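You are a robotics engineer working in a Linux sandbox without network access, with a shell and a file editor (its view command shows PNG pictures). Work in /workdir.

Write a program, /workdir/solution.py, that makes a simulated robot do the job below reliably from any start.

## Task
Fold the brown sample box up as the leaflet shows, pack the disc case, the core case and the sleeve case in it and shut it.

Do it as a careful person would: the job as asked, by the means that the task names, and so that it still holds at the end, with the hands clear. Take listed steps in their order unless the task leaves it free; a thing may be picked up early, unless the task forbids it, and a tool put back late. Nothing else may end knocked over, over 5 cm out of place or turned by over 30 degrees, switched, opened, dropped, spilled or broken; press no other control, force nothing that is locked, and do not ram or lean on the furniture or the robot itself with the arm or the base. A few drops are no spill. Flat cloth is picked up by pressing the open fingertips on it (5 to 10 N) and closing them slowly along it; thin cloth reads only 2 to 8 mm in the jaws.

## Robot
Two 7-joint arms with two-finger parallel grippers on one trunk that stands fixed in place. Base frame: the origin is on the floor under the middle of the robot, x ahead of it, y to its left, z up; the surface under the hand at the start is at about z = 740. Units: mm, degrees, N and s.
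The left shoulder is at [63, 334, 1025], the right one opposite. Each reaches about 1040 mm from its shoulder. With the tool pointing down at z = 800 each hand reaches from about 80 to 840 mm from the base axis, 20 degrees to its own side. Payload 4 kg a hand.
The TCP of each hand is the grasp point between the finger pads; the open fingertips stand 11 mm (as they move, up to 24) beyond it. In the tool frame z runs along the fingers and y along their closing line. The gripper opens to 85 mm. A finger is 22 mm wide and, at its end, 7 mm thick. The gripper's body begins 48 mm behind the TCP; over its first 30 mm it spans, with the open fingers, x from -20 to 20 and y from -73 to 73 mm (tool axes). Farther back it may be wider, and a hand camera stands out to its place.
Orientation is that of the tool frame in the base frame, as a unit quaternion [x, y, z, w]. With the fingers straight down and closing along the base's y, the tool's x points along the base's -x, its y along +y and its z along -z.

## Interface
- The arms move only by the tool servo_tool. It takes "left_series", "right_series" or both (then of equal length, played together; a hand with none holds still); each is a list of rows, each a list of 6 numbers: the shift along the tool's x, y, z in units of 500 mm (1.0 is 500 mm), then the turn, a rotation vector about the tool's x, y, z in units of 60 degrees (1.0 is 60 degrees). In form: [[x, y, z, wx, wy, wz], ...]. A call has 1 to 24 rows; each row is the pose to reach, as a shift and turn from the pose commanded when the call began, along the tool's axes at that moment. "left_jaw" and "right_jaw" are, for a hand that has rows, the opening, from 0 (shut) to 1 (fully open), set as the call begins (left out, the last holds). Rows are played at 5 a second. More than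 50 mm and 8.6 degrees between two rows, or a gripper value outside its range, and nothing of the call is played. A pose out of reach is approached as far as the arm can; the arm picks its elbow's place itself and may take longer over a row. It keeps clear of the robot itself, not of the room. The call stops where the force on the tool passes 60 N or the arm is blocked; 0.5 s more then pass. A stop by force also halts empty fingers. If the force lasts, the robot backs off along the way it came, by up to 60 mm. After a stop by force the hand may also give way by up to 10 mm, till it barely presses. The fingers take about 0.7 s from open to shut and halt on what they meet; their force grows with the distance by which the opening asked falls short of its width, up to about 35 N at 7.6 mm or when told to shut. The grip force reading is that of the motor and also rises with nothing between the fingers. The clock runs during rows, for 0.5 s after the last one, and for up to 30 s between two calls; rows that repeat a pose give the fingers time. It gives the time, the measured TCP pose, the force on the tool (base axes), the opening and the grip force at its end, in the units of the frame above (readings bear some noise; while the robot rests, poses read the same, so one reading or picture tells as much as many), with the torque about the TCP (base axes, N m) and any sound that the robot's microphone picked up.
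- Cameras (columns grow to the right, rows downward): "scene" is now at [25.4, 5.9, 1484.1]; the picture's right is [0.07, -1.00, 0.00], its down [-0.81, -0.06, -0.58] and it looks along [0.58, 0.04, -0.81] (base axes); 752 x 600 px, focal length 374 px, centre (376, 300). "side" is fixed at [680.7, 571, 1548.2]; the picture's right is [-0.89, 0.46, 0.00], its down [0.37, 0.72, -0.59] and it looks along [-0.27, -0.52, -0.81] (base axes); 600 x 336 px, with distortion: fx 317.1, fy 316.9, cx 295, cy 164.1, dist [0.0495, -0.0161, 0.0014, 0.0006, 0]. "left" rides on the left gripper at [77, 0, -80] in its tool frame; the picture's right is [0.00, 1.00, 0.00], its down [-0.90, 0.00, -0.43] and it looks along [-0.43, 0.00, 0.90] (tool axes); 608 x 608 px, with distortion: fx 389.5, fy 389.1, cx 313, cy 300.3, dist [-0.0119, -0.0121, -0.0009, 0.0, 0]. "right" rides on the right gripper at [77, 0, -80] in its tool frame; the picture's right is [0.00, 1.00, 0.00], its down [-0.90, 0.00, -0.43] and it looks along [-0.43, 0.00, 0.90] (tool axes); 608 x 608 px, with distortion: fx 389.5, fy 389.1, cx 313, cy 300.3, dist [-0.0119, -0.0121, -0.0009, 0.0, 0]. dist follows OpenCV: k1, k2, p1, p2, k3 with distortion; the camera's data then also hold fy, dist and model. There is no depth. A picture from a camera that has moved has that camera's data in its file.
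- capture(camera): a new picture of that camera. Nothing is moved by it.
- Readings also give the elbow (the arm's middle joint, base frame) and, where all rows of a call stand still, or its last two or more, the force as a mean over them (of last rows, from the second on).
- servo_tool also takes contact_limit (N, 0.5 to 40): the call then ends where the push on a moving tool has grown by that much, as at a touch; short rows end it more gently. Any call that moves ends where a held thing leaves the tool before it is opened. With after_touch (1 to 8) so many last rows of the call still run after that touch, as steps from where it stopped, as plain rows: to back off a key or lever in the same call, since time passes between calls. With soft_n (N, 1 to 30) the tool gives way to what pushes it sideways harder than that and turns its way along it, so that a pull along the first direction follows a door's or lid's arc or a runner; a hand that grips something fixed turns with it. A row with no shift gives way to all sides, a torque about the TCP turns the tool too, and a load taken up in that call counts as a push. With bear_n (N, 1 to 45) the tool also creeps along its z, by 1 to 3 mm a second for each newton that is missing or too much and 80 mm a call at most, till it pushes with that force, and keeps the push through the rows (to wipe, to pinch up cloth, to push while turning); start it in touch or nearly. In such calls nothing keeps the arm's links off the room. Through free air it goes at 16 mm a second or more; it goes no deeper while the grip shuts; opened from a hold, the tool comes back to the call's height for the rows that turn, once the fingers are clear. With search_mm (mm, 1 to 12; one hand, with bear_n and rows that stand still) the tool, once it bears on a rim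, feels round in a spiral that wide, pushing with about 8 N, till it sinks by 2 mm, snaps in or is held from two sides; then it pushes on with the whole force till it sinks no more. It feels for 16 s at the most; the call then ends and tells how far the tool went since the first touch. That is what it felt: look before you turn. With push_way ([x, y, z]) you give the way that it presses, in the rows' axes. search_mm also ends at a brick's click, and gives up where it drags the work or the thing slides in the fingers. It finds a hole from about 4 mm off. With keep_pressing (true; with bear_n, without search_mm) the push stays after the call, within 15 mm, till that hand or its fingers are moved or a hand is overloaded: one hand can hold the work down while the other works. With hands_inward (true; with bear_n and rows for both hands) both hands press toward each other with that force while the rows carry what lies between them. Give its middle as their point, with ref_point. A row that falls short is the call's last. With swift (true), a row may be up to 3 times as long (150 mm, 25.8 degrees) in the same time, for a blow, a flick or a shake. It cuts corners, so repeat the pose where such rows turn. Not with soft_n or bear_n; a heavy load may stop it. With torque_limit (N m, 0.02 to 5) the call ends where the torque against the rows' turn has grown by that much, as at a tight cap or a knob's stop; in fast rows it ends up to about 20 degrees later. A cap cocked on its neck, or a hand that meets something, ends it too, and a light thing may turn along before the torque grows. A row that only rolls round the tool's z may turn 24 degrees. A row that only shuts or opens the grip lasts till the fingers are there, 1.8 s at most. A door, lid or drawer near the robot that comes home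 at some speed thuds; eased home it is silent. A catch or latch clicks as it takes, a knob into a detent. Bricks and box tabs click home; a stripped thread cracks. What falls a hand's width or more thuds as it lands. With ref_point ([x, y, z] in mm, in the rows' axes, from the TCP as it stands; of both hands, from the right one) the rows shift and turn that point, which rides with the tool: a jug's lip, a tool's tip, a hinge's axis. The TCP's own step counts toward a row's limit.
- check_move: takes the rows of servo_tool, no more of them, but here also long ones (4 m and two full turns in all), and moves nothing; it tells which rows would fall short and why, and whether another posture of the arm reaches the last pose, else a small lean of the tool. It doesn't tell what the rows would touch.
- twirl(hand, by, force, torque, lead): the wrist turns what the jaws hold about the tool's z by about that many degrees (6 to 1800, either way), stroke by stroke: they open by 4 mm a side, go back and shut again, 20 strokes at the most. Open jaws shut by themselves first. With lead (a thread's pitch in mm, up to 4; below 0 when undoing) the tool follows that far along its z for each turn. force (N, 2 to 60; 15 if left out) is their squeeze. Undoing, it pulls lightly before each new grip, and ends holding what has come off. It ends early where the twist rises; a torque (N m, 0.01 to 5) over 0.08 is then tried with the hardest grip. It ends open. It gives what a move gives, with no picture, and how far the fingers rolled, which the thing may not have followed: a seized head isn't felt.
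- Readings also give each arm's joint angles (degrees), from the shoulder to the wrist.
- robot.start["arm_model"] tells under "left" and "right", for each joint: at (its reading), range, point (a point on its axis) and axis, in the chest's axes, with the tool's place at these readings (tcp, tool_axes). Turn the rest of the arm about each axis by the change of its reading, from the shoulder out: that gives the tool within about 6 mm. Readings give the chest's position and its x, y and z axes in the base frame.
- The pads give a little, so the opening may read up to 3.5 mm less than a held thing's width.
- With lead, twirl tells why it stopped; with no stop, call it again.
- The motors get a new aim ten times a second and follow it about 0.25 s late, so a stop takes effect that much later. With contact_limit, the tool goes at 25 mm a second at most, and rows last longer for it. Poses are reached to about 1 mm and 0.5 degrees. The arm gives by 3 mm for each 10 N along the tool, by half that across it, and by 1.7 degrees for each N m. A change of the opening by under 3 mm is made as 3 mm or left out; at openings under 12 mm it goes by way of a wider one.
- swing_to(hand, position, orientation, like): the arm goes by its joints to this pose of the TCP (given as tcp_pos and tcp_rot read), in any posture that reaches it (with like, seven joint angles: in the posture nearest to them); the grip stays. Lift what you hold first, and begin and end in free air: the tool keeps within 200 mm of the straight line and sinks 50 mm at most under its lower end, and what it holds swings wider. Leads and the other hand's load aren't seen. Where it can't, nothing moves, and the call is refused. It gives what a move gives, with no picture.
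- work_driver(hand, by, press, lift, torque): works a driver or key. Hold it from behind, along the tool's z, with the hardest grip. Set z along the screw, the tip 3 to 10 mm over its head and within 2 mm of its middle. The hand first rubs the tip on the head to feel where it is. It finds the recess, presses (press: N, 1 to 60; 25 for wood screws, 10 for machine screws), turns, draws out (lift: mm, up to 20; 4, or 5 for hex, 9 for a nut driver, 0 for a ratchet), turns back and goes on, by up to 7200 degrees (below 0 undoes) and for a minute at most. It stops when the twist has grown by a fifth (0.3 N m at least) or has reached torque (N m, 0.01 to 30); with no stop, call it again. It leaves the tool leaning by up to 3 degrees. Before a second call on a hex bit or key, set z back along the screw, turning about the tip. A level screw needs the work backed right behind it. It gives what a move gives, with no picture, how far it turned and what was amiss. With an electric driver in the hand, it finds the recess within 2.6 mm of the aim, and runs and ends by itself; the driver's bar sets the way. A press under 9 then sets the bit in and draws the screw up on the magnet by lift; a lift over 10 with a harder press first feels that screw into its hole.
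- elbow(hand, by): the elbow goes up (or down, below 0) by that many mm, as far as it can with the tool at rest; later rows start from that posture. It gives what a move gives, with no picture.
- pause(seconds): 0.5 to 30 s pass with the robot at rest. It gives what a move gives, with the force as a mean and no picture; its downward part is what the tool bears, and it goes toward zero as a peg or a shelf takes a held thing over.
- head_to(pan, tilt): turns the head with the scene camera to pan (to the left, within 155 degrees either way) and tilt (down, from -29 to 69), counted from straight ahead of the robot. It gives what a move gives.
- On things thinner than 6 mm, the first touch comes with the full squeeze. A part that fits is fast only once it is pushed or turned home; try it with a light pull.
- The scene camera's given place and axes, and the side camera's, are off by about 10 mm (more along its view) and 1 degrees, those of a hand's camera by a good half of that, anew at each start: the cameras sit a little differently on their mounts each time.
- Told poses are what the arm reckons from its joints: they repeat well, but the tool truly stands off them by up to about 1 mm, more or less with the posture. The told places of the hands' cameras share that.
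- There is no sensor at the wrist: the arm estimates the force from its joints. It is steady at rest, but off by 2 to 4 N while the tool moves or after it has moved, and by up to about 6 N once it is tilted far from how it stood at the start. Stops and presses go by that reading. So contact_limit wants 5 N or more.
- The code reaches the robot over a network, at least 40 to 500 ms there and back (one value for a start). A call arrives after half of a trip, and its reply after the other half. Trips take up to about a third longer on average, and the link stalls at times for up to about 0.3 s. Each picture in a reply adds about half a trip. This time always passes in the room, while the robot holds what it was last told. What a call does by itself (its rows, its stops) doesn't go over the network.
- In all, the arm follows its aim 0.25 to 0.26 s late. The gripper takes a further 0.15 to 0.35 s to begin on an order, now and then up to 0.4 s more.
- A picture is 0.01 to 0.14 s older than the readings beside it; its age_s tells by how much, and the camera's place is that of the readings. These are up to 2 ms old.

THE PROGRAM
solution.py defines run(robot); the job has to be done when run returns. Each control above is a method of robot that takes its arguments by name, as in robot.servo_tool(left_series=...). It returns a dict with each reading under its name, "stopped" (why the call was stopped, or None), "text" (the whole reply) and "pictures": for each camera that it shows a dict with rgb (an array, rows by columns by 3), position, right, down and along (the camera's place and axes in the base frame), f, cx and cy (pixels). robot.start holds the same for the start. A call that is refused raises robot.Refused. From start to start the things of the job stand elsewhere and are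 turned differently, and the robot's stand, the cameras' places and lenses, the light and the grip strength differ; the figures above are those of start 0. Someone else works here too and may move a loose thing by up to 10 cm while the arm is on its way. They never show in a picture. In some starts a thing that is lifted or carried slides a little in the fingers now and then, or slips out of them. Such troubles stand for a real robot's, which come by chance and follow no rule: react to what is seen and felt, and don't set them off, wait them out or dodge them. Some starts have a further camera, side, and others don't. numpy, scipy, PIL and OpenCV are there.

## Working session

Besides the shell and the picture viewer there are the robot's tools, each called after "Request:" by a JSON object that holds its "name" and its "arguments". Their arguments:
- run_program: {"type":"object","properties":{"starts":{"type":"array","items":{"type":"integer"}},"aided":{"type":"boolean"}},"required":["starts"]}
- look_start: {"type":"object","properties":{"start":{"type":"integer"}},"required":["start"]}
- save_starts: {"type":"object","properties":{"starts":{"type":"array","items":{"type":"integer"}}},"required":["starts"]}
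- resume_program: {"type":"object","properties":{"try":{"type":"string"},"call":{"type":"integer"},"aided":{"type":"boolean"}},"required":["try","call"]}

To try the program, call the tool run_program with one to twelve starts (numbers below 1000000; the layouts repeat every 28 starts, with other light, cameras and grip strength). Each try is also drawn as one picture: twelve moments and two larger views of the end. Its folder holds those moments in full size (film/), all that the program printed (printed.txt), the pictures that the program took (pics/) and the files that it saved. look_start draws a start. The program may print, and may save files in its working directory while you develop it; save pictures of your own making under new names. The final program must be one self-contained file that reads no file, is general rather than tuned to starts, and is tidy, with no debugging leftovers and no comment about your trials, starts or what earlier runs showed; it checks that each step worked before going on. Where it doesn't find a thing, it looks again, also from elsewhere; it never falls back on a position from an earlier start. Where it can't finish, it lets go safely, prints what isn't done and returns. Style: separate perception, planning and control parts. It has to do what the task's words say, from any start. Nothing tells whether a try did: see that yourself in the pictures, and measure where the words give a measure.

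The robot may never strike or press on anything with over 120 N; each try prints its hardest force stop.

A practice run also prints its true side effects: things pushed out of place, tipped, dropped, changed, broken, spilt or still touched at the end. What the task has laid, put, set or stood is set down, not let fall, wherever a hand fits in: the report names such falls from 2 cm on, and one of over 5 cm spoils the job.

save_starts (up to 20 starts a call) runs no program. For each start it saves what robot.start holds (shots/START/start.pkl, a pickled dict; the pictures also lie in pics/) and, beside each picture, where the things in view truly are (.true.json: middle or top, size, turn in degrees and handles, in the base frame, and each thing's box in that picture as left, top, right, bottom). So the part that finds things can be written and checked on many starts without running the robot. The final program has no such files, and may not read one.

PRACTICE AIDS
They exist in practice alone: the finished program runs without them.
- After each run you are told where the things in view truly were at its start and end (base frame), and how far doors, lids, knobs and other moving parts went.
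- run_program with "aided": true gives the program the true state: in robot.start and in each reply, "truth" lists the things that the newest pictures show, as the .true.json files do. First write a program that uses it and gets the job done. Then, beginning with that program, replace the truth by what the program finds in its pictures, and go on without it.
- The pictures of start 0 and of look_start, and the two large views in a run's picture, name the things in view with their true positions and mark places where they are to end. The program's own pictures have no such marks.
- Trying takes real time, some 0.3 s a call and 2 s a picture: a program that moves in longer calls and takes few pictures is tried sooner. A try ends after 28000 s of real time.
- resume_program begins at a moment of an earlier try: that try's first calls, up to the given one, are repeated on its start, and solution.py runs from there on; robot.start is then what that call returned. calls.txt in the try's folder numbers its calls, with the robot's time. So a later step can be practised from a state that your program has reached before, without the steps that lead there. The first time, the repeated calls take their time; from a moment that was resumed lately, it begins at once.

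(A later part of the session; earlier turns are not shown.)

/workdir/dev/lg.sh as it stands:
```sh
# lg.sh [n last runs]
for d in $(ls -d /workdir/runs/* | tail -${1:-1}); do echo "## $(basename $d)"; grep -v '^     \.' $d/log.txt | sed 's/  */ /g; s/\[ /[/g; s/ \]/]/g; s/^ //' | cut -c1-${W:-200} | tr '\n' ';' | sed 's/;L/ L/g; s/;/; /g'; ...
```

Request:
{"name": "run_program", "arguments": {"starts": [0,3,6,16], "aided": true}}

```text
start 0: the program ran to its end; ended at 44 s after 24 calls; force stops 0; side effects: sam discs is still touched; picture: runs/042_start0/film.png
truly, at the start (base frame, mm): brown sample box middle [555.0, 137.0, 741.0], turned 159.0 degrees; disc case middle [445.0, 342.0, 750.0], turned 67.0 degrees; brown sample box inside top [554.0, 135.0, 743.0], turned 159.0 degrees; core case middle [683.0, 338.0, 750.0], turned 27.0 degrees; sleeve case middle [471.0, -199.0, 750.0], turned -52.0 degrees; brown sample box lid flap middle [471.0, -79.0, 741.0], turned to 0.0 degrees (shut 90.0, open 0.0); brown sample box left lid wing middle [601.0, -54.0, 741.0], turned to 0.0 degrees (shut 90.0, open 0.0); brown sample box lid middle [498.0, -12.0, 741.0], turned to -0.0 degrees (shut 90.0, open 0.0); brown sample box left back ear middle [639.0, 17.0, 741.0], turned to 0.0 degrees (shut 90.0, open 0.0); brown sample box back wall middle [525.0, 60.0, 741.0], turned to -0.0 degrees (shut 90.0, open 0.0); brown sample box right lid wing middle [392.0, 27.0, 741.0], turned to 0.0 degrees (shut 90.0, open 0.0); brown sample box right front ear middle [472.0, 259.0, 741.0], turned to -0.0 degrees (shut 90.0, open 0.0); brown sample box inner wall middle [602.0, 258.0, 741.0], turned to 0.0 degrees (shut 90.0, open 0.0); brown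 sample box left side middle [669.0, 93.0, 741.0], turned to 0.0 degrees (shut 90.0, open 0.0); brown sample box wall top middle [593.0, 236.0, 741.0], turned to -0.0 degrees (shut 90.0, open 0.0); brown sample box right back ear middle [412.0, 105.0, 741.0], turned to 0.0 degrees (shut 90.0, open 0.0)
truly, at the end (base frame, mm): brown sample box middle [555.0, 137.0, 741.0], turned 159.0 degrees; disc case middle [445.0, 342.0, 768.0], turned 67.0 degrees; brown sample box inside top [554.0, 135.0, 743.0], turned 159.0 degrees; core case middle [683.0, 338.0, 750.0], turned 27.0 degrees; sleeve case middle [471.0, -199.0, 750.0], turned -52.0 degrees; brown sample box right front ear middle [472.0, 259.0, 741.0], turned to -0.0 degrees (shut 90.0, open 0.0); brown sample box right side middle [441.0, 181.0, 741.0], turned to 0.0 degrees (shut 90.0, open 0.0); brown sample box inner wall middle [602.0, 258.0, 741.0], turned to 0.0 degrees (shut 90.0, open 0.0); brown sample box wall top middle [593.0, 236.0, 741.0], turned to -0.0 degrees (shut 90.0, open 0.0); brown sample box front wall middle [585.0, 214.0, 741.0], turned to -0.0 degrees (shut 90.0, open 0.0); brown sample box right back ear middle [412.0, 105.0, 741.0], turned to 0.0 degrees (shut 90.0, open 0.0); brown sample box back wall middle [525.0, 60.0, 741.0], turned to -0.0 degrees (shut 90.0, open 0.0); brown sample box left front ear middle [699.0, 171.0, 741.0], turned to -0.0 degrees (shut 90.0, open 0.0); brown sample box right lid wing middle [392.0, 27.0, 741.0], turned to 0.0 degrees (shut 90.0, open 0.0); brown sample box left side middle [669.0, 93.0, 741.0], turned to 0.0 degrees (shut 90.0, open 0.0); brown sample box lid middle [498.0, -12.0, 741.0], turned to -0.0 degrees (shut 90.0, open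 0.0)
truly, parts that move: brown sample box lid flap turns from 90 (shut) to 0 (open) degrees: 0 at the start, 0 to 0 on the way, 0 at the end; brown sample box left lid wing turns from 90 (shut) to 0 (open) degrees: 0 at the start, 0 to 0 on the way, 0 at the end; brown sample box lid turns from 90 (shut) to 0 (open) degrees: -0 at the start, -0 to -0 on the way, -0 at the end; brown sample box left back ear turns from 90 (shut) to 0 (open) degrees: 0 at the start, 0 to 0 on the way, 0 at the end; brown sample box back wall turns from 90 (shut) to 0 (open) degrees: -0 at the start, -0 to -0 on the way, -0 at the end; brown sample box right lid wing turns from 90 (shut) to 0 (open) degrees: 0 at the start, 0 to 0 on the way, 0 at the end; brown sample box right front ear turns from 90 (shut) to 0 (open) degrees: -0 at the start, -0 to -0 on the way, -0 at the end; brown sample box inner wall turns from 90 (shut) to 0 (open) degrees: 0 at the start, 0 to 0 on the way, 0 at the end
crash

start 3: the program ran to its end; ended at 502 s after 212 calls; force stops 0; side effects: sam discs is still touched; picture: runs/042_start3/film.png
truly, at the start (base frame, mm): brown sample box middle [622.0, 48.0, 741.0], turned 88.0 degrees; disc case middle [379.0, 374.0, 750.0], turned 71.0 degrees; brown sample box inside top [620.0, 48.0, 743.0], turned 88.0 degrees; core case middle [607.0, 267.0, 750.0], turned 144.0 degrees; sleeve case middle [391.0, -277.0, 750.0], turned 142.0 degrees; brown sample box left back ear middle [537.0, -71.0, 741.0], turned to 0.0 degrees (shut 90.0, open 0.0); brown sample box left lid wing middle [457.0, -59.0, 741.0], turned to 0.0 degrees (shut 90.0, open 0.0); brown sample box left side middle [618.0, -74.0, 741.0], turned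 to 0.0 degrees (shut 90.0, open 0.0); brown sample box back wall middle [540.0, 51.0, 741.0], turned to -0.0 degrees (shut 90.0, open 0.0); brown sample box left front ear middle [702.0, -77.0, 741.0], turned to -0.0 degrees (shut 90.0, open 0.0); brown sample box lid middle [463.0, 53.0, 741.0], turned to -0.0 degrees (shut 90.0, open 0.0); brown sample box right lid wing middle [464.0, 165.0, 741.0], turned to 0.0 degrees (shut 90.0, open 0.0); brown sample box right back ear middle [544.0, 172.0, 741.0], turned to 0.0 degrees (shut 90.0, open 0.0); brown sample box lid flap middle [390.0, 55.0, 741.0], turned to 0.0 degrees (shut 90.0, open 0.0); brown sample box front wall middle [704.0, 45.0, 741.0], turned to -0.0 degrees (shut 90.0, open 0.0); brown sample box wall top middle [728.0, 45.0, 741.0], turned to -0.0 degrees (shut 90.0, open 0.0)
truly, at the end (base frame, mm): brown sample box middle [470.0, 58.0, 741.0], turned -180.0 degrees; disc case middle [524.0, 51.0, 813.0], turned 0.0 degrees; brown sample box inside top [470.0, 56.0, 743.0], turned -180.0 degrees; core case middle [605.0, 292.0, 750.0], turned 144.0 degrees; sleeve case middle [391.0, -277.0, 750.0], turned 142.0 degrees; brown sample box left side middle [572.0, 58.0, 762.0], turned to 88.7 degrees (shut 90.0, open 0.0); brown sample box left back ear middle [549.0, -2.0, 762.0], turned to 85.9 degrees (shut 90.0, open 0.0); brown sample box left front ear middle [546.0, 117.0, 763.0], turned to 89.5 degrees (shut 90.0, open 0.0); brown sample box wall top middle [469.0, 116.0, 783.0], turned to 80.2 degrees (shut 90.0, open 0.0); brown sample box inner wall middle [469.0, 113.0, 764.0], turned to 98.7 degrees (shut 90.0, open 0.0); brown sample box front wall middle [469.0, 120.0, 762.0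], turned to 89.4 degrees (shut 90.0, open 0.0); brown sample box back wall middle [470.0, -21.0, 753.0], turned to 34.2 degrees (shut 90.0, open 0.0); brown sample box left lid wing middle [566.0, -77.0, 811.0], turned to 96.0 degrees (shut 90.0, open 0.0); brown sample box lid middle [470.0, -84.0, 797.0], turned to 0.7 degrees (shut 90.0, open 0.0); brown sample box right back ear middle [391.0, -4.0, 763.0], turned to 82.3 degrees (shut 90.0, open 0.0); brown sample box right front ear middle [393.0, 116.0, 763.0], turned to 89.7 degrees (shut 90.0, open 0.0)
truly, parts that move: brown sample box left back ear turns from 90 (shut) to 0 (open) degrees: 0 at the start, -18.1 to 161.5 on the way, 85.9 at the end; brown sample box left lid wing turns from 90 (shut) to 0 (open) degrees: 0 at the start, 0 to 172 on the way, 96 at the end; brown sample box left side turns from 90 (shut) to 0 (open) degrees: 0 at the start, 0 to 142.3 on the way, 88.7 at the end; brown sample box back wall turns from 90 (shut) to 0 (open) degrees: -0 at the start, -0.3 to 68.1 on the way, 34.2 at the end; brown sample box left front ear turns from 90 (shut) to 0 (open) degrees: -0 at the start, -18.1 to 156.4 on the way, 89.5 at the end; brown sample box lid turns from 90 (shut) to 0 (open) degrees: -0 at the start, -0.4 to 11.5 on the way, 0.7 at the end; brown sample box right lid wing turns from 90 (shut) to 0 (open) degrees: 0 at the start, 0 to 172 on the way, 94.2 at the end; brown sample box right back ear turns from 90 (shut) to 0 (open) degrees: 0 at the start, -25.7 to 155.9 on the way, 82.3 at the end
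crash

start 6: the program ran to its end; ended at 39 s after 20 calls; force stops 0; side effects: sam cores is still touched; picture: runs/042_start6/film.png
truly, at the start (base frame, mm): brown sample box middle [348.0, 76.0, 741.0], turned -14.0 degrees; disc case middle [456.0, 408.0, 750.0], turned 172.0 degrees; brown sample box inside top [349.0, 78.0, 743.0], turned -14.0 degrees; core case middle [285.0, 386.0, 750.0], turned -11.0 degrees; sleeve case middle [279.0, -160.0, 750.0], turned -61.0 degrees; brown sample box front wall middle [329.0, -4.0, 741.0], turned to -0.0 degrees (shut 90.0, open 0.0); brown sample box wall top middle [323.0, -27.0, 741.0], turned to -0.0 degrees (shut 90.0, open 0.0); brown sample box right side middle [467.0, 47.0, 741.0], turned to 0.0 degrees (shut 90.0, open 0.0); brown sample box right front ear middle [447.0, -35.0, 741.0], turned to -0.0 degrees (shut 90.0, open 0.0); brown sample box inner wall middle [317.0, -50.0, 741.0], turned to 0.0 degrees (shut 90.0, open 0.0); brown sample box back wall middle [368.0, 156.0, 741.0], turned to -0.0 degrees (shut 90.0, open 0.0); brown sample box right back ear middle [486.0, 126.0, 741.0], turned to 0.0 degrees (shut 90.0, open 0.0); brown sample box left side middle [230.0, 105.0, 741.0], turned to 0.0 degrees (shut 90.0, open 0.0); brown sample box left front ear middle [210.0, 23.0, 741.0], turned to -0.0 degrees (shut 90.0, open 0.0); brown sample box left back ear middle [249.0, 184.0, 741.0], turned to 0.0 degrees (shut 90.0, open 0.0); brown sample box lid middle [386.0, 231.0, 741.0], turned to -0.0 degrees (shut 90.0, open 0.0)
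truly, at the end (base frame, mm): brown sample box middle [348.0, 76.0, 741.0], turned -14.0 degrees; disc case middle [456.0, 408.0, 750.0], turned 172.0 degrees; brown sample box inside top [349.0, 78.0, 743.0], turned -14.0 degrees; core case middle [332.0, 448.0, 768.0], turned -11.0 degrees; sleeve case middle [279.0, -160.0, 750.0], turned -61.0 degrees; brown sample box lid flap middle [403.0, 301.0, 741.0], turned to 0.0 degrees (shut 90.0, open 0.0); brown sample box left lid wing middle [278.0, 260.0, 741.0], turned to 0.0 degrees (shut 90.0, open 0.0); brown sample box lid middle [386.0, 231.0, 741.0], turned to -0.0 degrees (shut 90.0, open 0.0); brown sample box left back ear middle [249.0, 184.0, 741.0], turned to 0.0 degrees (shut 90.0, open 0.0); brown sample box right lid wing middle [496.0, 206.0, 741.0], turned to 0.0 degrees (shut 90.0, open 0.0); brown sample box back wall middle [368.0, 156.0, 741.0], turned to -0.0 degrees (shut 90.0, open 0.0); brown sample box right back ear middle [486.0, 126.0, 741.0], turned to 0.0 degrees (shut 90.0, open 0.0); brown sample box left side middle [230.0, 105.0, 741.0], turned to 0.0 degrees (shut 90.0, open 0.0); brown sample box right side middle [467.0, 47.0, 741.0], turned to 0.0 degrees (shut 90.0, open 0.0); brown sample box left front ear middle [210.0, 23.0, 741.0], turned to -0.0 degrees (shut 90.0, open 0.0)
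truly, parts that move: brown sample box front wall turns from 90 (shut) to 0 (open) degrees: -0 at the start, -0 to -0 on the way, -0 at the end; brown sample box wall top turns from 90 (shut) to 0 (open) degrees: -0 at the start, -0 to -0 on the way, -0 at the end; brown sample box right side turns from 90 (shut) to 0 (open) degrees: 0 at the start, 0 to 0 on the way, 0 at the end; brown sample box right front ear turns from 90 (shut) to 0 (open) degrees: -0 at the start, -0 to -0 on the way, -0 at the end; brown sample box inner wall turns from 90 (shut) to 0 (open) degrees: 0 at the start, 0 to 0 on the way, 0 at the end; brown sample box back wall turns from 90 (shut) to 0 (open) degrees: -0 at the start, -0 to -0 on the way, -0 at the end; brown sample box right back ear turns from 90 (shut) to 0 (open) degrees: 0 at the start, 0 to 0 on the way, 0 at the end; brown sample box left side turns from 90 (shut) to 0 (open) degrees: 0 at the start, 0 to 0 on the way, 0 at the end
crash

start 16: the program ran to its end; ended at 36 s after 20 calls; force stops 0; side effects: sam cores is still touched; picture: runs/042_start16/film.png
truly, at the start (base frame, mm): brown sample box middle [382.0, -20.0, 741.0], turned 164.0 degrees; disc case middle [292.0, 299.0, 750.0], turned 129.0 degrees; brown sample box inside top [381.0, -21.0, 743.0], turned 164.0 degrees; core case middle [474.0, 217.0, 750.0], turned 109.0 degrees; sleeve case middle [370.0, -326.0, 750.0], turned -88.0 degrees; brown sample box left back ear middle [477.0, -131.0, 741.0], turned to 0.0 degrees (shut 90.0, open 0.0); brown sample box left lid wing middle [446.0, -206.0, 741.0], turned to 0.0 degrees (shut 90.0, open 0.0); brown sample box left side middle [499.0, -53.0, 741.0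], turned to 0.0 degrees (shut 90.0, open 0.0); brown sample box lid middle [339.0, -173.0, 741.0], turned to -0.0 degrees (shut 90.0, open 0.0); brown sample box back wall middle [359.0, -99.0, 741.0], turned to -0.0 degrees (shut 90.0, open 0.0); brown sample box lid flap middle [319.0, -243.0, 741.0], turned to 0.0 degrees (shut 90.0, open 0.0); brown sample box left front ear middle [522.0, 28.0, 741.0], turned to -0.0 degrees (shut 90.0, open 0.0); leaflet middle [693.0, 65.0, 873.0], turned -77.0 degrees; brown sample box inner wall middle [417.0, 105.0, 741.0], turned to 0.0 degrees (shut 90.0, open 0.0); brown sample box wall top middle [411.0, 82.0, 741.0], turned to -0.0 degrees (shut 90.0, open 0.0); brown sample box front wall middle [404.0, 59.0, 741.0], turned to -0.0 degrees (shut 90.0, open 0.0)
truly, at the end (base frame, mm): brown sample box middle [382.0, -20.0, 741.0], turned 164.0 degrees; disc case middle [292.0, 299.0, 750.0], turned 129.0 degrees; brown sample box inside top [381.0, -21.0, 743.0], turned 164.0 degrees; core case middle [492.0, 384.0, 769.0], turned 109.0 degrees; sleeve case middle [370.0, -326.0, 750.0], turned -88.0 degrees; brown sample box inner wall middle [417.0, 105.0, 741.0], turned to 0.0 degrees (shut 90.0, open 0.0); brown sample box wall top middle [411.0, 82.0, 741.0], turned to -0.0 degrees (shut 90.0, open 0.0); brown sample box front wall middle [404.0, 59.0, 741.0], turned to -0.0 degrees (shut 90.0, open 0.0); brown sample box right front ear middle [287.0, 94.0, 741.0], turned to -0.0 degrees (shut 90.0, open 0.0); brown sample box left front ear middle [522.0, 28.0, 741.0], turned to -0.0 degrees (shut 90.0, open 0.0); leaflet middle [693.0, 65.0, 873.0], turned -77.0 degrees; brown sample box right side middle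 [264.0, 13.0, 741.0], turned to 0.0 degrees (shut 90.0, open 0.0); brown sample box left side middle [499.0, -53.0, 741.0], turned to 0.0 degrees (shut 90.0, open 0.0); brown sample box lid flap middle [319.0, -243.0, 741.0], turned to 0.0 degrees (shut 90.0, open 0.0)
truly, parts that move: brown sample box left back ear turns from 90 (shut) to 0 (open) degrees: 0 at the start, 0 to 0 on the way, 0 at the end; brown sample box left lid wing turns from 90 (shut) to 0 (open) degrees: 0 at the start, 0 to 0 on the way, 0 at the end; brown sample box left side turns from 90 (shut) to 0 (open) degrees: 0 at the start, 0 to 0 on the way, 0 at the end; brown sample box lid turns from 90 (shut) to 0 (open) degrees: -0 at the start, -0 to -0 on the way, -0 at the end; brown sample box back wall turns from 90 (shut) to 0 (open) degrees: -0 at the start, -0 to -0 on the way, -0 at the end; brown sample box lid flap turns from 90 (shut) to 0 (open) degrees: 0 at the start, 0 to 0 on the way, 0 at the end; brown sample box left front ear turns from 90 (shut) to 0 (open) degrees: -0 at the start, -0 to -0 on the way, -0 at the end; brown sample box inner wall turns from 90 (shut) to 0 (open) degrees: 0 at the start, 0 to 0 on the way, 0 at the end
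crash
```

```bash
cd /workdir; bash dev/lg.sh 4
```

```text
## 042_start0
goal [470. 55. 740.1] 180; S13 box[555 137]159 d[444 341] c[681 336] s[471 -200]; >carry disc l44 c0.0 [428 368]; HELD [0. -0. 5.8] [13.4 -0.1 -0.]; mbda>; self.until(lambda: not in_the_way(name), lambda: self.park(name)); ~~~~~~~~~^^^^^^; File "solution.py", line 1559, in park; self.carry(name, grip, place); ~~~~~~~~~~^^^^^^^^^^^^^^^^^^^; File "solution.py", line 1721, in w; try: r = old(self, *a, **k); ~~~^^^^^^^^^^^^^^^; File "solution.py", line 1606, in carry; self.set_down(name, grip, held, case.frame, anyhow=True); ~~~~~~~~~~~~~^^^^^^^^^^^^^^^^^^^^^^^^^^^^^^^^^^^^^^^^^^^; File "solution.py", line 1623, in set_down; goal = place @ inv(seen.frame) @ tool; ^^^^^^^^^^; AttributeError: 'NoneType' object has no attribute 'frame'; ; END n=24 t=43 r31; 
## 042_start16
goal [365. 35. 740.2] 180; S13 box[381 -20]164 d[292 297] c[473 215] s[368 -327]; >carry core l44 c0.5 [492 384]; y", line 1548, in <lambda>; self.until(lambda: not in_the_way(name), lambda: self.park(name)); ~~~~~~~~~^^^^^^; File "solution.py", line 1559, in park; self.carry(name, grip, place); ~~~~~~~~~~^^^^^^^^^^^^^^^^^^^; File "solution.py", line 1721, in w; try: r = old(self, *a, **k); ~~~^^^^^^^^^^^^^^^; File "solution.py", line 1605, in carry; if not self.set_down(name, grip, held, place):; ~~~~~~~~~~~~~^^^^^^^^^^^^^^^^^^^^^^^^^; File "solution.py", line 1623, in set_down; goal = place @ inv(seen.frame) @ tool; ^^^^^^^^^^; AttributeError: 'NoneType' object has no attribute 'frame'; ; END n=20 t=36 r28; 
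## 042_start3
goal [470. 55. 740.3] 180; S13 box[621 47]88 ag0.89 d[380 373] c[606 259] cE8 s[388 -276]; >carry core l44 c0.0 [604 288]; HELD [-0. 4. -7.5] [0. -0. -0.] L27 c[604 288]; >l:RS L41 ag0.81 RS75/85; >slide; l c0.9 L50 box[470 56]180 ag0.84 RS76; >r:RS L61 RS87 RF0/-11; >l:LS L77 ag0.76 LS85 RF0/-11; >ears; >l: L89 RS84 LS81 RF82 LF82; >ears; >r: L101 RS84 LS81 RB84 LB82/86; >l:IN L115 IN81/77; >close_front; !131 press/_seat_tabs heard: click, click | stop 8 (left hand): the held thing left the tool L138 ag0.86 FW90 IN99/94; >l:RW L154 RW99; >r:LW L170 LW96; >r:FL c0.1,0.1,2.1 L183 FL54/50; >raise_back; >r:LW L195 BW22; >raise_back; >r:LW L205 BW36; >carry disc l74 c0.0 [525 53]; tion(); ~~~~~~^^; File "solution.py", line 1574, in action; self.carry(name, grip, min(places, key=lambda place: self.planner.strain(grip.hand, [place @ held]))); ~~~~~~~~~~^^^^^^^^^^^^^^^^^^^^^^^^^^^^^^^^^^^^^^^^^^^^^^^^^^^^^^^^^^^^^^^^^^^^^^^^^^^^^^^^^^^^^^^^^^^; File "solution.py", line 1721, in w; try: r = old(self, *a, **k); ~~~^^^^^^^^^^^^^^^; File "solution.py", line 1605, in carry; if not self.set_down(name, grip, held, place):; ~~~~~~~~~~~~~^^^^^^^^^^^^^^^^^^^^^^^^^; File "solution.py", line 1623, in set_down; goal = place @ inv(seen.frame) @ tool; ^^^^^^^^^^; AttributeError: 'NoneType' object has no attribute 'frame'; ; END n=212 t=502 r276; 
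## 042_start6
goal [360. 95. 740.3] 176; S13 box[348 75]-14 d[456 406] c[285 385] s[278 -160]; >carry core l74 c0.2 [332 448]; y", line 1548, in <lambda>; self.until(lambda: not in_the_way(name), lambda: self.park(name)); ~~~~~~~~~^^^^^^; File "solution.py", line 1559, in park; self.carry(name, grip, place); ~~~~~~~~~~^^^^^^^^^^^^^^^^^^^; File "solution.py", line 1721, in w; try: r = old(self, *a, **k); ~~~^^^^^^^^^^^^^^^; File "solution.py", line 1605, in carry; if not self.set_down(name, grip, held, place):; ~~~~~~~~~~~~~^^^^^^^^^^^^^^^^^^^^^^^^^; File "solution.py", line 1623, in set_down; goal = place @ inv(seen.frame) @ tool; ^^^^^^^^^^; AttributeError: 'NoneType' object has no attribute 'frame'; ; END n=20 t=39 r27; 
```

```bash
cd /workdir && ls && wc -l src/*.py && cat dev/tail.py && cat dev/build.py && cat dev/lg.sh
```

```text
dev
pics
runs
shots
solution.py
src
src_v1
start0
   94 src/p0_head.py
  102 src/p1_things.py
   99 src/p1b_robot.py
  328 src/p2_perception.py
  335 src/p3_planning.py
  142 src/p4_control.py
  552 src/p5_job.py
 1652 total


# ---------------- dev harness ----------------
import pickle as _pk, time as _time, traceback as _tb
np.set_printoptions(precision=1, suppress=True, linewidth=200)
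_LOG = open("log.txt", "w")
_AB = {'right side':'RS','left side':'LS','right front ear':'RF','left front ear':'LF','right back ear':'RB','left back ear':'LB','front wall':'FW','wall top':'TOP','inner wall':'IN','back wall':'BW','lid':'LID','flap':'FL','right wing':'RW','left wing':'LW'}
_S = {"truth": {}, "n": 0, "job": None}
def log(*a): print(*a, file=_LOG, flush=True)
def _nm(n): return n.replace('brown sample box', '').strip().replace('lid ', '') or 'box'
class _Robot:
    def __init__(s, r): s._r = r; s.start = r.start; s.Refused = r.Refused
    def __getattr__(s, name):
        f = getattr(s._r, name)
        def call(**k):
            import sys
            fr = sys._getframe(1); st = []
            while fr and len(st) < 6:
                if fr.f_code.co_name not in ('_play', 'move', 'go', 'call', 'w', 'view', '<listcomp>', '_take'): st.append(fr.f_code.co_name)
                fr = fr.f_back
            r = f(**k); _S["n"] += 1
            if name == 'capture':
                for t in r.get('truth', []): _S["truth"][_nm(t['name'])] = t
            elif 'left_tcp_pos' in r:
                extra = [l[:150] for l in r['text'].split('\n') if l and not l.startswith(('time', 'left_', 'right_', 'chest', 'head', 'truth', 'left joints', 'right joints'))]
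                extra = [l.split('; the commanded')[0].replace('stopped in row', 'stop').replace(', approached as far as the arm can', '') for l in extra if not l.startswith('stops so far') and not ('as much as was asked' in l and st[0] == 'set_down')]
                if extra: log('!%d' % _S["n"], st[0] + '/' + st[1], ' | '.join(extra))
                _S["last"] = (name, st[:3], [h for h in HANDS if h + '_series' in k])
            return r
        return call
_old_play = Hands._play
def _play(self, rows, jaws, guard):
    n = len(next(iter(rows.values())))
    g = min(cKDTree(apply(rows.get('left', [self.aim['left']] * n)[i], hand_shape(round(self.jaw['left'])))).query(apply(rows.get('right', [self.aim['right']] * n)[i], hand_shape(round(self.jaw['right']))))[0].min() for i in {*range(0, n, 2), n - 1})
    try: return _old_play(self, rows, jaws, guard)
    finally:
        j = _S["job"]; B = inv(j.box.frame) if j.box else np.eye(4)
        if g < 15: log('!%d gap%.0f' % (_S["n"], g), _S["last"][1][0])
        for h in rows:
            M = self.pose(h)
            log('     .', _S["n"], self.reply['time'], '/'.join(_S["last"][1][:2]), h[0], 'tip', apply(B @ M, TIP * Z), 'e', B[:3, :3] @ (M - rows[h][-1])[:3, 3], 'F', (B[:3, :3] @ self.force(h)).round().astype(int), 'o', self.opening(h), 'q', np.round(self.angles(h)).astype(int))
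Hands._play = _play
def _state(job, tag, creases=()):
    T = _S["truth"]; b = job.box; s = '%s%d' % (tag, _S["n"])
    if norm(b.frame[:2, 3] - _S.get('at', 0)) > 4: s += ' box%s%.0f' % (b.frame[:2, 3].round().astype(int), yaw_of(b.frame))
    _S['at'] = b.frame[:2, 3].copy()
    if 'box' in T:
        e, y = b.frame[:2, 3] - T['box']['centre'][:2], wrap(yaw_of(b.frame) - T['box']['yaw'])
        if norm(e) > 2.2 or abs(y) > 1.1: s += ' ERR%s%.1f' % (e, y)
        if T['box']['tilt']: s += ' TILT%s' % T['box']['tilt']
    if agreement(job.views, b) < 0.9: s += ' ag%.2f' % agreement(job.views, b)
    for k, a in _AB.items():
        t = T.get(k, {}).get('now')
        if k in creases and (abs(b.angles[k]) > 5 or abs(t or 0) > 5) or t is not None and abs(t - b.angles[k]) > 11: s += ' %s%.0f' % (a, b.angles[k]) + ('/%.0f' % t if t is not None and abs(t - b.angles[k]) > 2.5 else '')
    for n, c in job.cases.items():
        t = T.get(n + ' case'); old = _S.get(n)
        if old is None or norm(old - c.middle()) > 8: s += ' %s%s' % (n[0], c.middle()[:2].round().astype(int)) + ('' if c.lies_flat() else 'UP')
        _S[n] = c.middle()
        if t and norm(c.middle()[:2] - t['centre'][:2]) > 4.5: s += ' %sE%.0f' % (n[0], norm(c.middle()[:2] - t['centre'][:2]))
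    log(s)
    _pk.dump(dict(box=job.box.__dict__, cases={k: tuple(v) for k, v in job.cases.items()}, table=job.table.__dict__, goal=job.goal, mounts=job.eyes.mounts, clicks=job.hands.clicks, step=_S.get("step")), open('state%d.pkl' % _S["n"], 'wb')) if SAVE else None
def _wrap(cls, name, after=None, before=None):
    old = getattr(cls, name)
    def w(self, *a, **k):
        if before: before(self, *a, **k)
        try: r = old(self, *a, **k)
        except Mishap as m:
            if not getattr(m, 'seen', 0): log('   MISHAP', _S["n"], name, m); m.seen = 1
            raise
        if after: after(self, r, *a, **k)
        return r
    setattr(cls, name, w)
_wrap(Job, 'look', lambda j, r, *a: _state(j, 'L', *a), lambda j, *a: _S["truth"].clear())
_wrap(Job, 'survey', lambda j, r: (log('goal', j.goal[:3, 3], round(yaw_of(j.goal))), _state(j, 'S')))
for _n in ('fold_panel', 'slide', 'fold_ears', 'close_front', 'raise_back', 'close_lid'): _wrap(Folder, _n, None, lambda f, *a, _n=_n: log('>' + _n.replace('fold_', '')) if _n != 'fold_panel' else 0)
for _n in ('carry', 'search_case'): _wrap(Job, _n, None, lambda f, *a, _n=_n: log('>' + _n, a[0], *(['%s%.0f c%.1f' % (a[1].hand[0], a[1].width, a[1].cost), a[2][:2, 3].round().astype(int)] if _n == 'carry' else [])))
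_wrap(Job, 'find_grip')
def _plan(p, r, box, options):
    s, h = r; hd, tl = heading_and_tilt((inv(box.frame) @ h)[:3, :3])
    c = p.cost(s), p.cost(Stroke(other(s.hand), [h])), p.beside(s, [h])[0]
    log('>%s:%s' % (s.hand[0], _AB[s.detail[0]] if isinstance(s.detail, tuple) else ''), *(['c%.1f,%.1f,%.1f' % c] if max(c) > 0.9 else []))
_wrap(Planner, 'with_hold', _plan)
_wrap(Planner, 'slide', lambda p, s, *a: log(s.hand[0], 'c%.1f' % p.cost(s)))
_old_held = held_case
def held_case(view, name, case, across):
    c = _old_held(view, name, case, across); D = inv(case.frame) @ c.frame
    if abs(D - np.eye(4)).max() > 1e-6: log('    HELD', apply(inv(case.frame), c.middle()) - case.size[2] / 2 * Z, turn_vector(D[:3, :3])); return c
_old_init, _old_steps, _old_run = Job.__init__, Job.steps, run
def _init(self, robot):
    _old_init(self, robot); _S["job"] = self
    if RESUME:
        d = _pk.loads(RESUME); self.box = Box(**d['box']); self.cases = {k: Case(*v) for k, v in d['cases'].items()}
        self.table = Table.__new__(Table); self.table.__dict__ = d['table']; self.goal = d['goal']; self.eyes.mounts = d['mounts']
        self.planner = Planner(self.hands.arms, self.table); self.folder = Folder(self.hands, self.planner); self.hands.clicks = d['clicks']; _S["n"] = RESUME_N
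Job.__init__ = _init
Job.steps = lambda self: _old_steps(self)[FIRST:LAST]
def run(robot):
    t0 = _time.time()
    try: _old_run(_Robot(robot))
    except Exception: log(_tb.format_exc()[-700:]); print("crash")
    log('END n=%d t=%.0f r%.0f' % (_S["n"], _S["job"].hands.reply['time'], _time.time() - t0))
"usage: build.py final | build.py [first last] [state.pkl] ; EXTRA=file appended"
import sys,os,glob,re,zlib,base64
src=''.join(open(f).read() for f in sorted(glob.glob('/workdir/src/p*.py')))
a=sys.argv[1:]
if a[:1]!=['final']:
    first,last=(int(a[0]),int(a[1])) if len(a)>1 else (0,99)
    res='None'; n=0
    if len(a)>2:
        res='__import__("zlib").decompress(__import__("base64").b64decode(%r))'%base64.b64encode(zlib.compress(open(a[2],'rb').read())); n=int(re.findall(r'state(\d+)',a[2])[0])
    src+=f'\nFIRST,LAST,RESUME_N,SAVE={first},{last},{n},{os.environ.get("SAVE",1)}\nRESUME={res}\n'+open('/workdir/dev/tail.py').read()
    if os.environ.get('EXTRA'): src+=open(os.environ['EXTRA']).read()
open('/workdir/solution.py','w').write(src); compile(src,'s','exec'); print(src.count('\n'),'lines')
# lg.sh [n last runs]
for d in $(ls -d /workdir/runs/* | tail -${1:-1}); do echo "## $(basename $d)"; grep -v '^     \.' $d/log.txt | sed 's/  */ /g; s/\[ /[/g; s/ \]/]/g; s/^ //' | cut -c1-${W:-200} | tr '\n' ';' | sed 's/;L/ L/g; s/;/; /g'; echo; done
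```

```bash
cd /workdir && cat src/p0_head.py src/p1_things.py src/p1b_robot.py
```

```text
"""Folds the sample box, packs the three cases in it and shuts it.

The file has four parts: geometry, perception, planning and control. The job
itself, step by step, comes last. Units are mm, degrees, N and s.

The box frame has its origin on the table under the middle of the box's base,
x across the box and y from the front wall towards the lid.
"""
import functools
import itertools
import re
from collections import namedtuple

import cv2
import numpy as np
from scipy.optimize import least_squares
from scipy.spatial import cKDTree
from scipy.spatial.transform import Rotation

# =============================================================================
# Geometry
# =============================================================================

X, Y, Z = np.eye(3)
HANDS = ("left", "right")
inv = np.linalg.inv
norm = np.linalg.norm


def sind(a):
    return np.sin(np.radians(a))


def cosd(a):
    return np.cos(np.radians(a))


def wrap(a):
    return (a + 180) % 360 - 180


def toward(azimuth):
    return np.array([cosd(azimuth), sind(azimuth), 0.0])


def azimuth_of(v):
    return np.degrees(np.arctan2(v[1], v[0]))


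def turn(vector):
    """The rotation matrix of a rotation vector in degrees."""
    return cv2.Rodrigues(np.radians(np.asarray(vector, float)))[0]


def turn_vector(R):
    return Rotation.from_matrix(R).as_rotvec(degrees=True)


def pose(position=(0, 0, 0), R=np.eye(3)):
    M = np.eye(4)
    M[:3, :3], M[:3, 3] = R, position
    return M


def shifted(M, shift):
    return pose(shift) @ M


def raised(M, height):
    return pose(height * Z) @ M


def apply(M, points):
    return np.asarray(points, float) @ M[:3, :3].T + M[:3, 3]


def blend(A, B, t):
    swing = turn_vector(B[:3, :3] @ A[:3, :3].T)
    return pose(A[:3, 3] + (B - A)[:3, 3] * t, turn(swing * t) @ A[:3, :3])


def flat_pose(x, y, z, yaw):
    return pose([x, y, z], turn(yaw * Z))


def yaw_of(M):
    return azimuth_of(M[:3, 0])


def span(first, last, step):
    """Evenly spaced values from first to last, no more than step apart."""
    return np.linspace(first, last, int(np.ceil(abs(last - first) / step)) + 1)


def symmetric(half):
    """An outline from its right half."""
    return half + [(-x, y) for x, y in reversed(half)]


def corners(low, high):
    return np.array(list(itertools.product(*zip(low, high))), float)


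CARD = 3.0
Panel = namedtuple("Panel", "parent hinge outward width outline")


def box_panels():
    """The panels of the flat blank, each after the one it hangs on."""
    panels = {
        "base": Panel(None, (0, 0), 0, 0, symmetric([(101.5, -61.7), (101.5, 61.7)])),
        "front wall": Panel("base", (0, -61.7), 270, 41.1, symmetric([(102.8, -61.7), (102.8, -102.8)])),
        "wall top": Panel("front wall", (0, -102.8), 270, 6.7, symmetric([(98.6, -102.8), (98.6, -109.5)])),
        "inner wall": Panel("wall top", (0, -109.5), 270, 38.5, symmetric([(98.5, -109.5), (96.2, -148.0)])),
        "back wall": Panel("base", (0, 61.7), 90, 40.9, symmetric([(100.5, 61.7), (100.5, 102.6)])),
        "lid": Panel("back wall", (0, 102.6), 90, 113.1, symmetric([(97.0, 102.6), (97.0, 215.7)])),
        "flap": Panel("lid", (0, 215.7), 90, 32.8, symmetric([(92.3, 215.7), (80.7, 248.5)])),
    }
    pairs = {
        "side": Panel("base", (101.5, 0), 0, 40.6, [(101.5, -58.2), (142.1, -58.2), (142.1, 58.2), (101.5, 58.2)]),
        "front ear": Panel("{} side", (122, -58.2), 270, 52.0,
                           [(104.5, -58.2), (140.4, -58.2), (140.4, -91.5), (130.6, -111.0), (104.5, -111.0)]),
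        "back ear": Panel("{} side", (122, 58.2), 90, 47.5,
                          [(104.0, 58.2), (140.4, 58.2), (140.4, 87.5), (130.4, 106.6), (104.0, 106.6)]),
        "tab": Panel("inner wall", (56, -148.0), 270, 3.2, [(38.5, -148), (73.7, -148), (72.7, -151.2), (39.5, -151.2)]),
        "wing": Panel("lid", (97, 170), 0, 32.7,
                      [(97, 108.0), (107, 112.3), (118.8, 123.5), (129.7, 145.0), (129.7, 197.0), (97, 209.0)]),
    }
    for (side, sign), (name, p) in itertools.product((("right", 1), ("left", -1)), pairs.items()):
        panels[f"{side} {name}"] = Panel(
            p.parent.format(side), (sign * p.hinge[0], p.hinge[1]), p.outward if sign > 0 else 180 - p.outward,
            p.width, [(sign * x, y) for x, y in p.outline])
    return panels


PANELS = box_panels()
PRISMS = {name: np.array([(x, y, z) for x, y in p.outline for z in (0, CARD)]) for name, p in PANELS.items()}
BLANK_MIDDLE = np.array([0, 48.0, 0])
BLANK_RADIUS = 220
CASE_SIZE = np.array([44.0, 74.0, 20.0])
CASES = ("disc", "core", "sleeve")


class Box:
    """The box's pose and the angle by which each of its creases is folded."""

    def __init__(self, frame, angles=()):
        self.frame = frame
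        self.angles = {**dict.fromkeys(PANELS, 0.0), **dict(angles)}

    def at(self, frame):
        return Box(frame, self.angles)

    def folded(self, angles):
        return Box(self.frame, {**self.angles, **angles})

    def frames(self):
        """For each panel, the pose that takes its place in the flat blank to where it is now."""
        frames = {None: self.frame}
        for name, p in PANELS.items():
            frames[name] = frames[p.parent]
            if self.angles[name]:
                R = turn(toward(p.outward - 90) * self.angles[name])
                pivot = np.array([*p.hinge, CARD / 2])
                frames[name] = frames[name] @ pose(pivot - R @ pivot, R)
        return frames

    def crease(self, name):
        """The frame under the middle of a panel's crease, with x toward the unfolded panel."""
        p = PANELS[name]
        return self.frames()[p.parent] @ flat_pose(*p.hinge, 0, p.outward)

    def solids(self):
        frames = self.frames()
        return [apply(frames[name], PRISMS[name]) for name in PANELS]

    def top(self):
        return max(solid[:, 2].max() for solid in self.solids())

    def middle(self):
        return apply(self.frame, BLANK_MIDDLE)


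class Case(namedtuple("Case", "frame size")):
    """A case at rest: the frame under its middle and its extent along that frame's axes."""

    def solids(self):
        return [apply(self.frame, corners(self.size * [-0.5, -0.5, 0], self.size * [0.5, 0.5, 1]))]

    def middle(self):
        return apply(self.frame, self.size[2] / 2 * Z)

    def lies_flat(self):
        return self.size[2] == CASE_SIZE[2]


TIP = 23.7
TIP_HALF_WIDTH = 11.0
JAW_MAX = 85.0
UPPER_ARM, FOREARM, WRIST = 421.0, 314.4, 309.5
JOINT_STIFFNESS = 1000 * np.array([4200, 1330, 500, 750, 430, 440, 390.0])
TOOL_GIVE = np.array([0.05, 0.05, 0.33])


def other(hand):
    return HANDS[1 - HANDS.index(hand)]


def own_side(hand):
    return 1 if hand == "left" else -1


def attitude(camera, lean=0, way=0):
    """Fingers down, with the camera toward one azimuth and the wrist leaning toward another."""
    return turn(toward(way + 90) * lean) @ turn(camera * Z) @ np.diag([1.0, -1, -1])


def heading_and_tilt(R):
    axis = np.cross(Z, -R[:, 2])
    tilt = axis / max(norm(axis), 1e-9) * np.degrees(np.arctan2(norm(axis), -R[2, 2]))
    return azimuth_of(turn(-tilt) @ R[:, 0]), tilt


def tip_length(opening):
    """How far the fingertips stand beyond the TCP; they swing on links as they open."""
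    return TIP - 57.15 + np.sqrt(57.15 ** 2 - max(opening / 2 - 6, 0) ** 2)


def tip_at(point, R, opening=0, across=(0, 0)):
    """The tool pose that puts the fingertips' middle, or a place beside it, at the point."""
    return pose(np.asarray(point, float) - R @ [*across, tip_length(opening)], R)


def backed(M, distance):
    return M @ pose(-distance * Z)


@functools.lru_cache(maxsize=None)
def hand_shape(opening):
    """Points that fill the gripper, its camera and the wrist, in the tool frame."""
    tip, half = tip_length(opening), opening / 2
    blocks = [((-20, -43, -95), (20, 43, -48)), ((-58, -16, -112), (-38, 16, -72)),
              ((62, -17, -100), (96, 17, -66)), ((40, -46, -170), (85, 46, -138))]
    for s in (1, -1):
        blocks += [((-11, s * half, tip - 37), (11, s * (half + 6.5), tip)),
                   ((-8, s * half, tip - 40), (8, s * (half + 13), tip - 6)),
                   ((-17, s * half, tip - 70), (17, s * (half + 30), tip - 48)),
                   ((-17, s * 20, -80), (17, s * (63 + half / 4), tip - 75))]
    points = [list(itertools.product(*(span(a, b, 16) for a, b in zip(*block)))) for block in blocks]
    points += [[toward(a) * (38 if z > -140 else 46) + z * Z for a in range(0, 360, 30)] for z in range(-80, -350, -22)]
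    return np.vstack(points)


class Arm:
    """The kinematics of one arm."""

    def __init__(self, model, chest):
        self.points, self.tcp = apply(chest, model["point"]), apply(chest, model["tcp"])
        self.axes, self.readings = np.array(model["axis"]) @ chest[:3, :3].T, model["at"]
        self.shoulder = np.array([*self.points[0, :2], self.points[1, 2]])
        self.roll_sign = np.sign(self.axes[6] @ (self.points[5] - self.tcp))

    def jacobian(self, angles):
        M, points, axes = np.eye(4), [], []
        for point, axis, zero, angle in zip(self.points, self.axes, self.readings, angles):
            points.append(apply(M, point))
            axes.append(M[:3, :3] @ axis)
            R = turn(axes[-1] * (angle - zero))
            M = pose(points[-1] - R @ points[-1], R) @ M
        return np.vstack([np.cross(axes, apply(M, self.tcp) - points).T, np.transpose(axes)])

    def aim_for(self, M, force, angles):
        """The pose to ask for so that the arm, giving way to this force on the fingertips, stands at M."""
        R, J = M[:3, :3], self.jacobian(angles)
        give = (J / JOINT_STIFFNESS) @ J.T @ np.r_[force, np.cross(TIP * R[:, 2], force)]
        shift = give[:3] + R @ (TOOL_GIVE * (R.T @ force))
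        return pose(M[:3, 3] - shift, turn(-np.degrees(give[3:])) @ R)

    def joints(self, M):
        """The places of the elbow, taken as high as it can be, and of the wrist."""
        wrist = apply(M, -WRIST * Z)
        reach = np.clip(norm(wrist - self.shoulder), 150, UPPER_ARM + FOREARM - 1)
        along = (wrist - self.shoulder) / norm(wrist - self.shoulder)
        up = Z - along[2] * along
        ahead = (reach ** 2 + UPPER_ARM ** 2 - FOREARM ** 2) / (2 * reach)
        return self.shoulder + ahead * along + np.sqrt(UPPER_ARM ** 2 - ahead ** 2) * up / norm(up), wrist

    def roll(self, M):
        """About the last joint's angle: 0 with the camera facing away from the shoulder."""
        return wrap(heading_and_tilt(M[:3, :3])[0] - self.bearing(M))

    def bearing(self, M):
        return azimuth_of(apply(M, -WRIST * Z) - self.shoulder)
```

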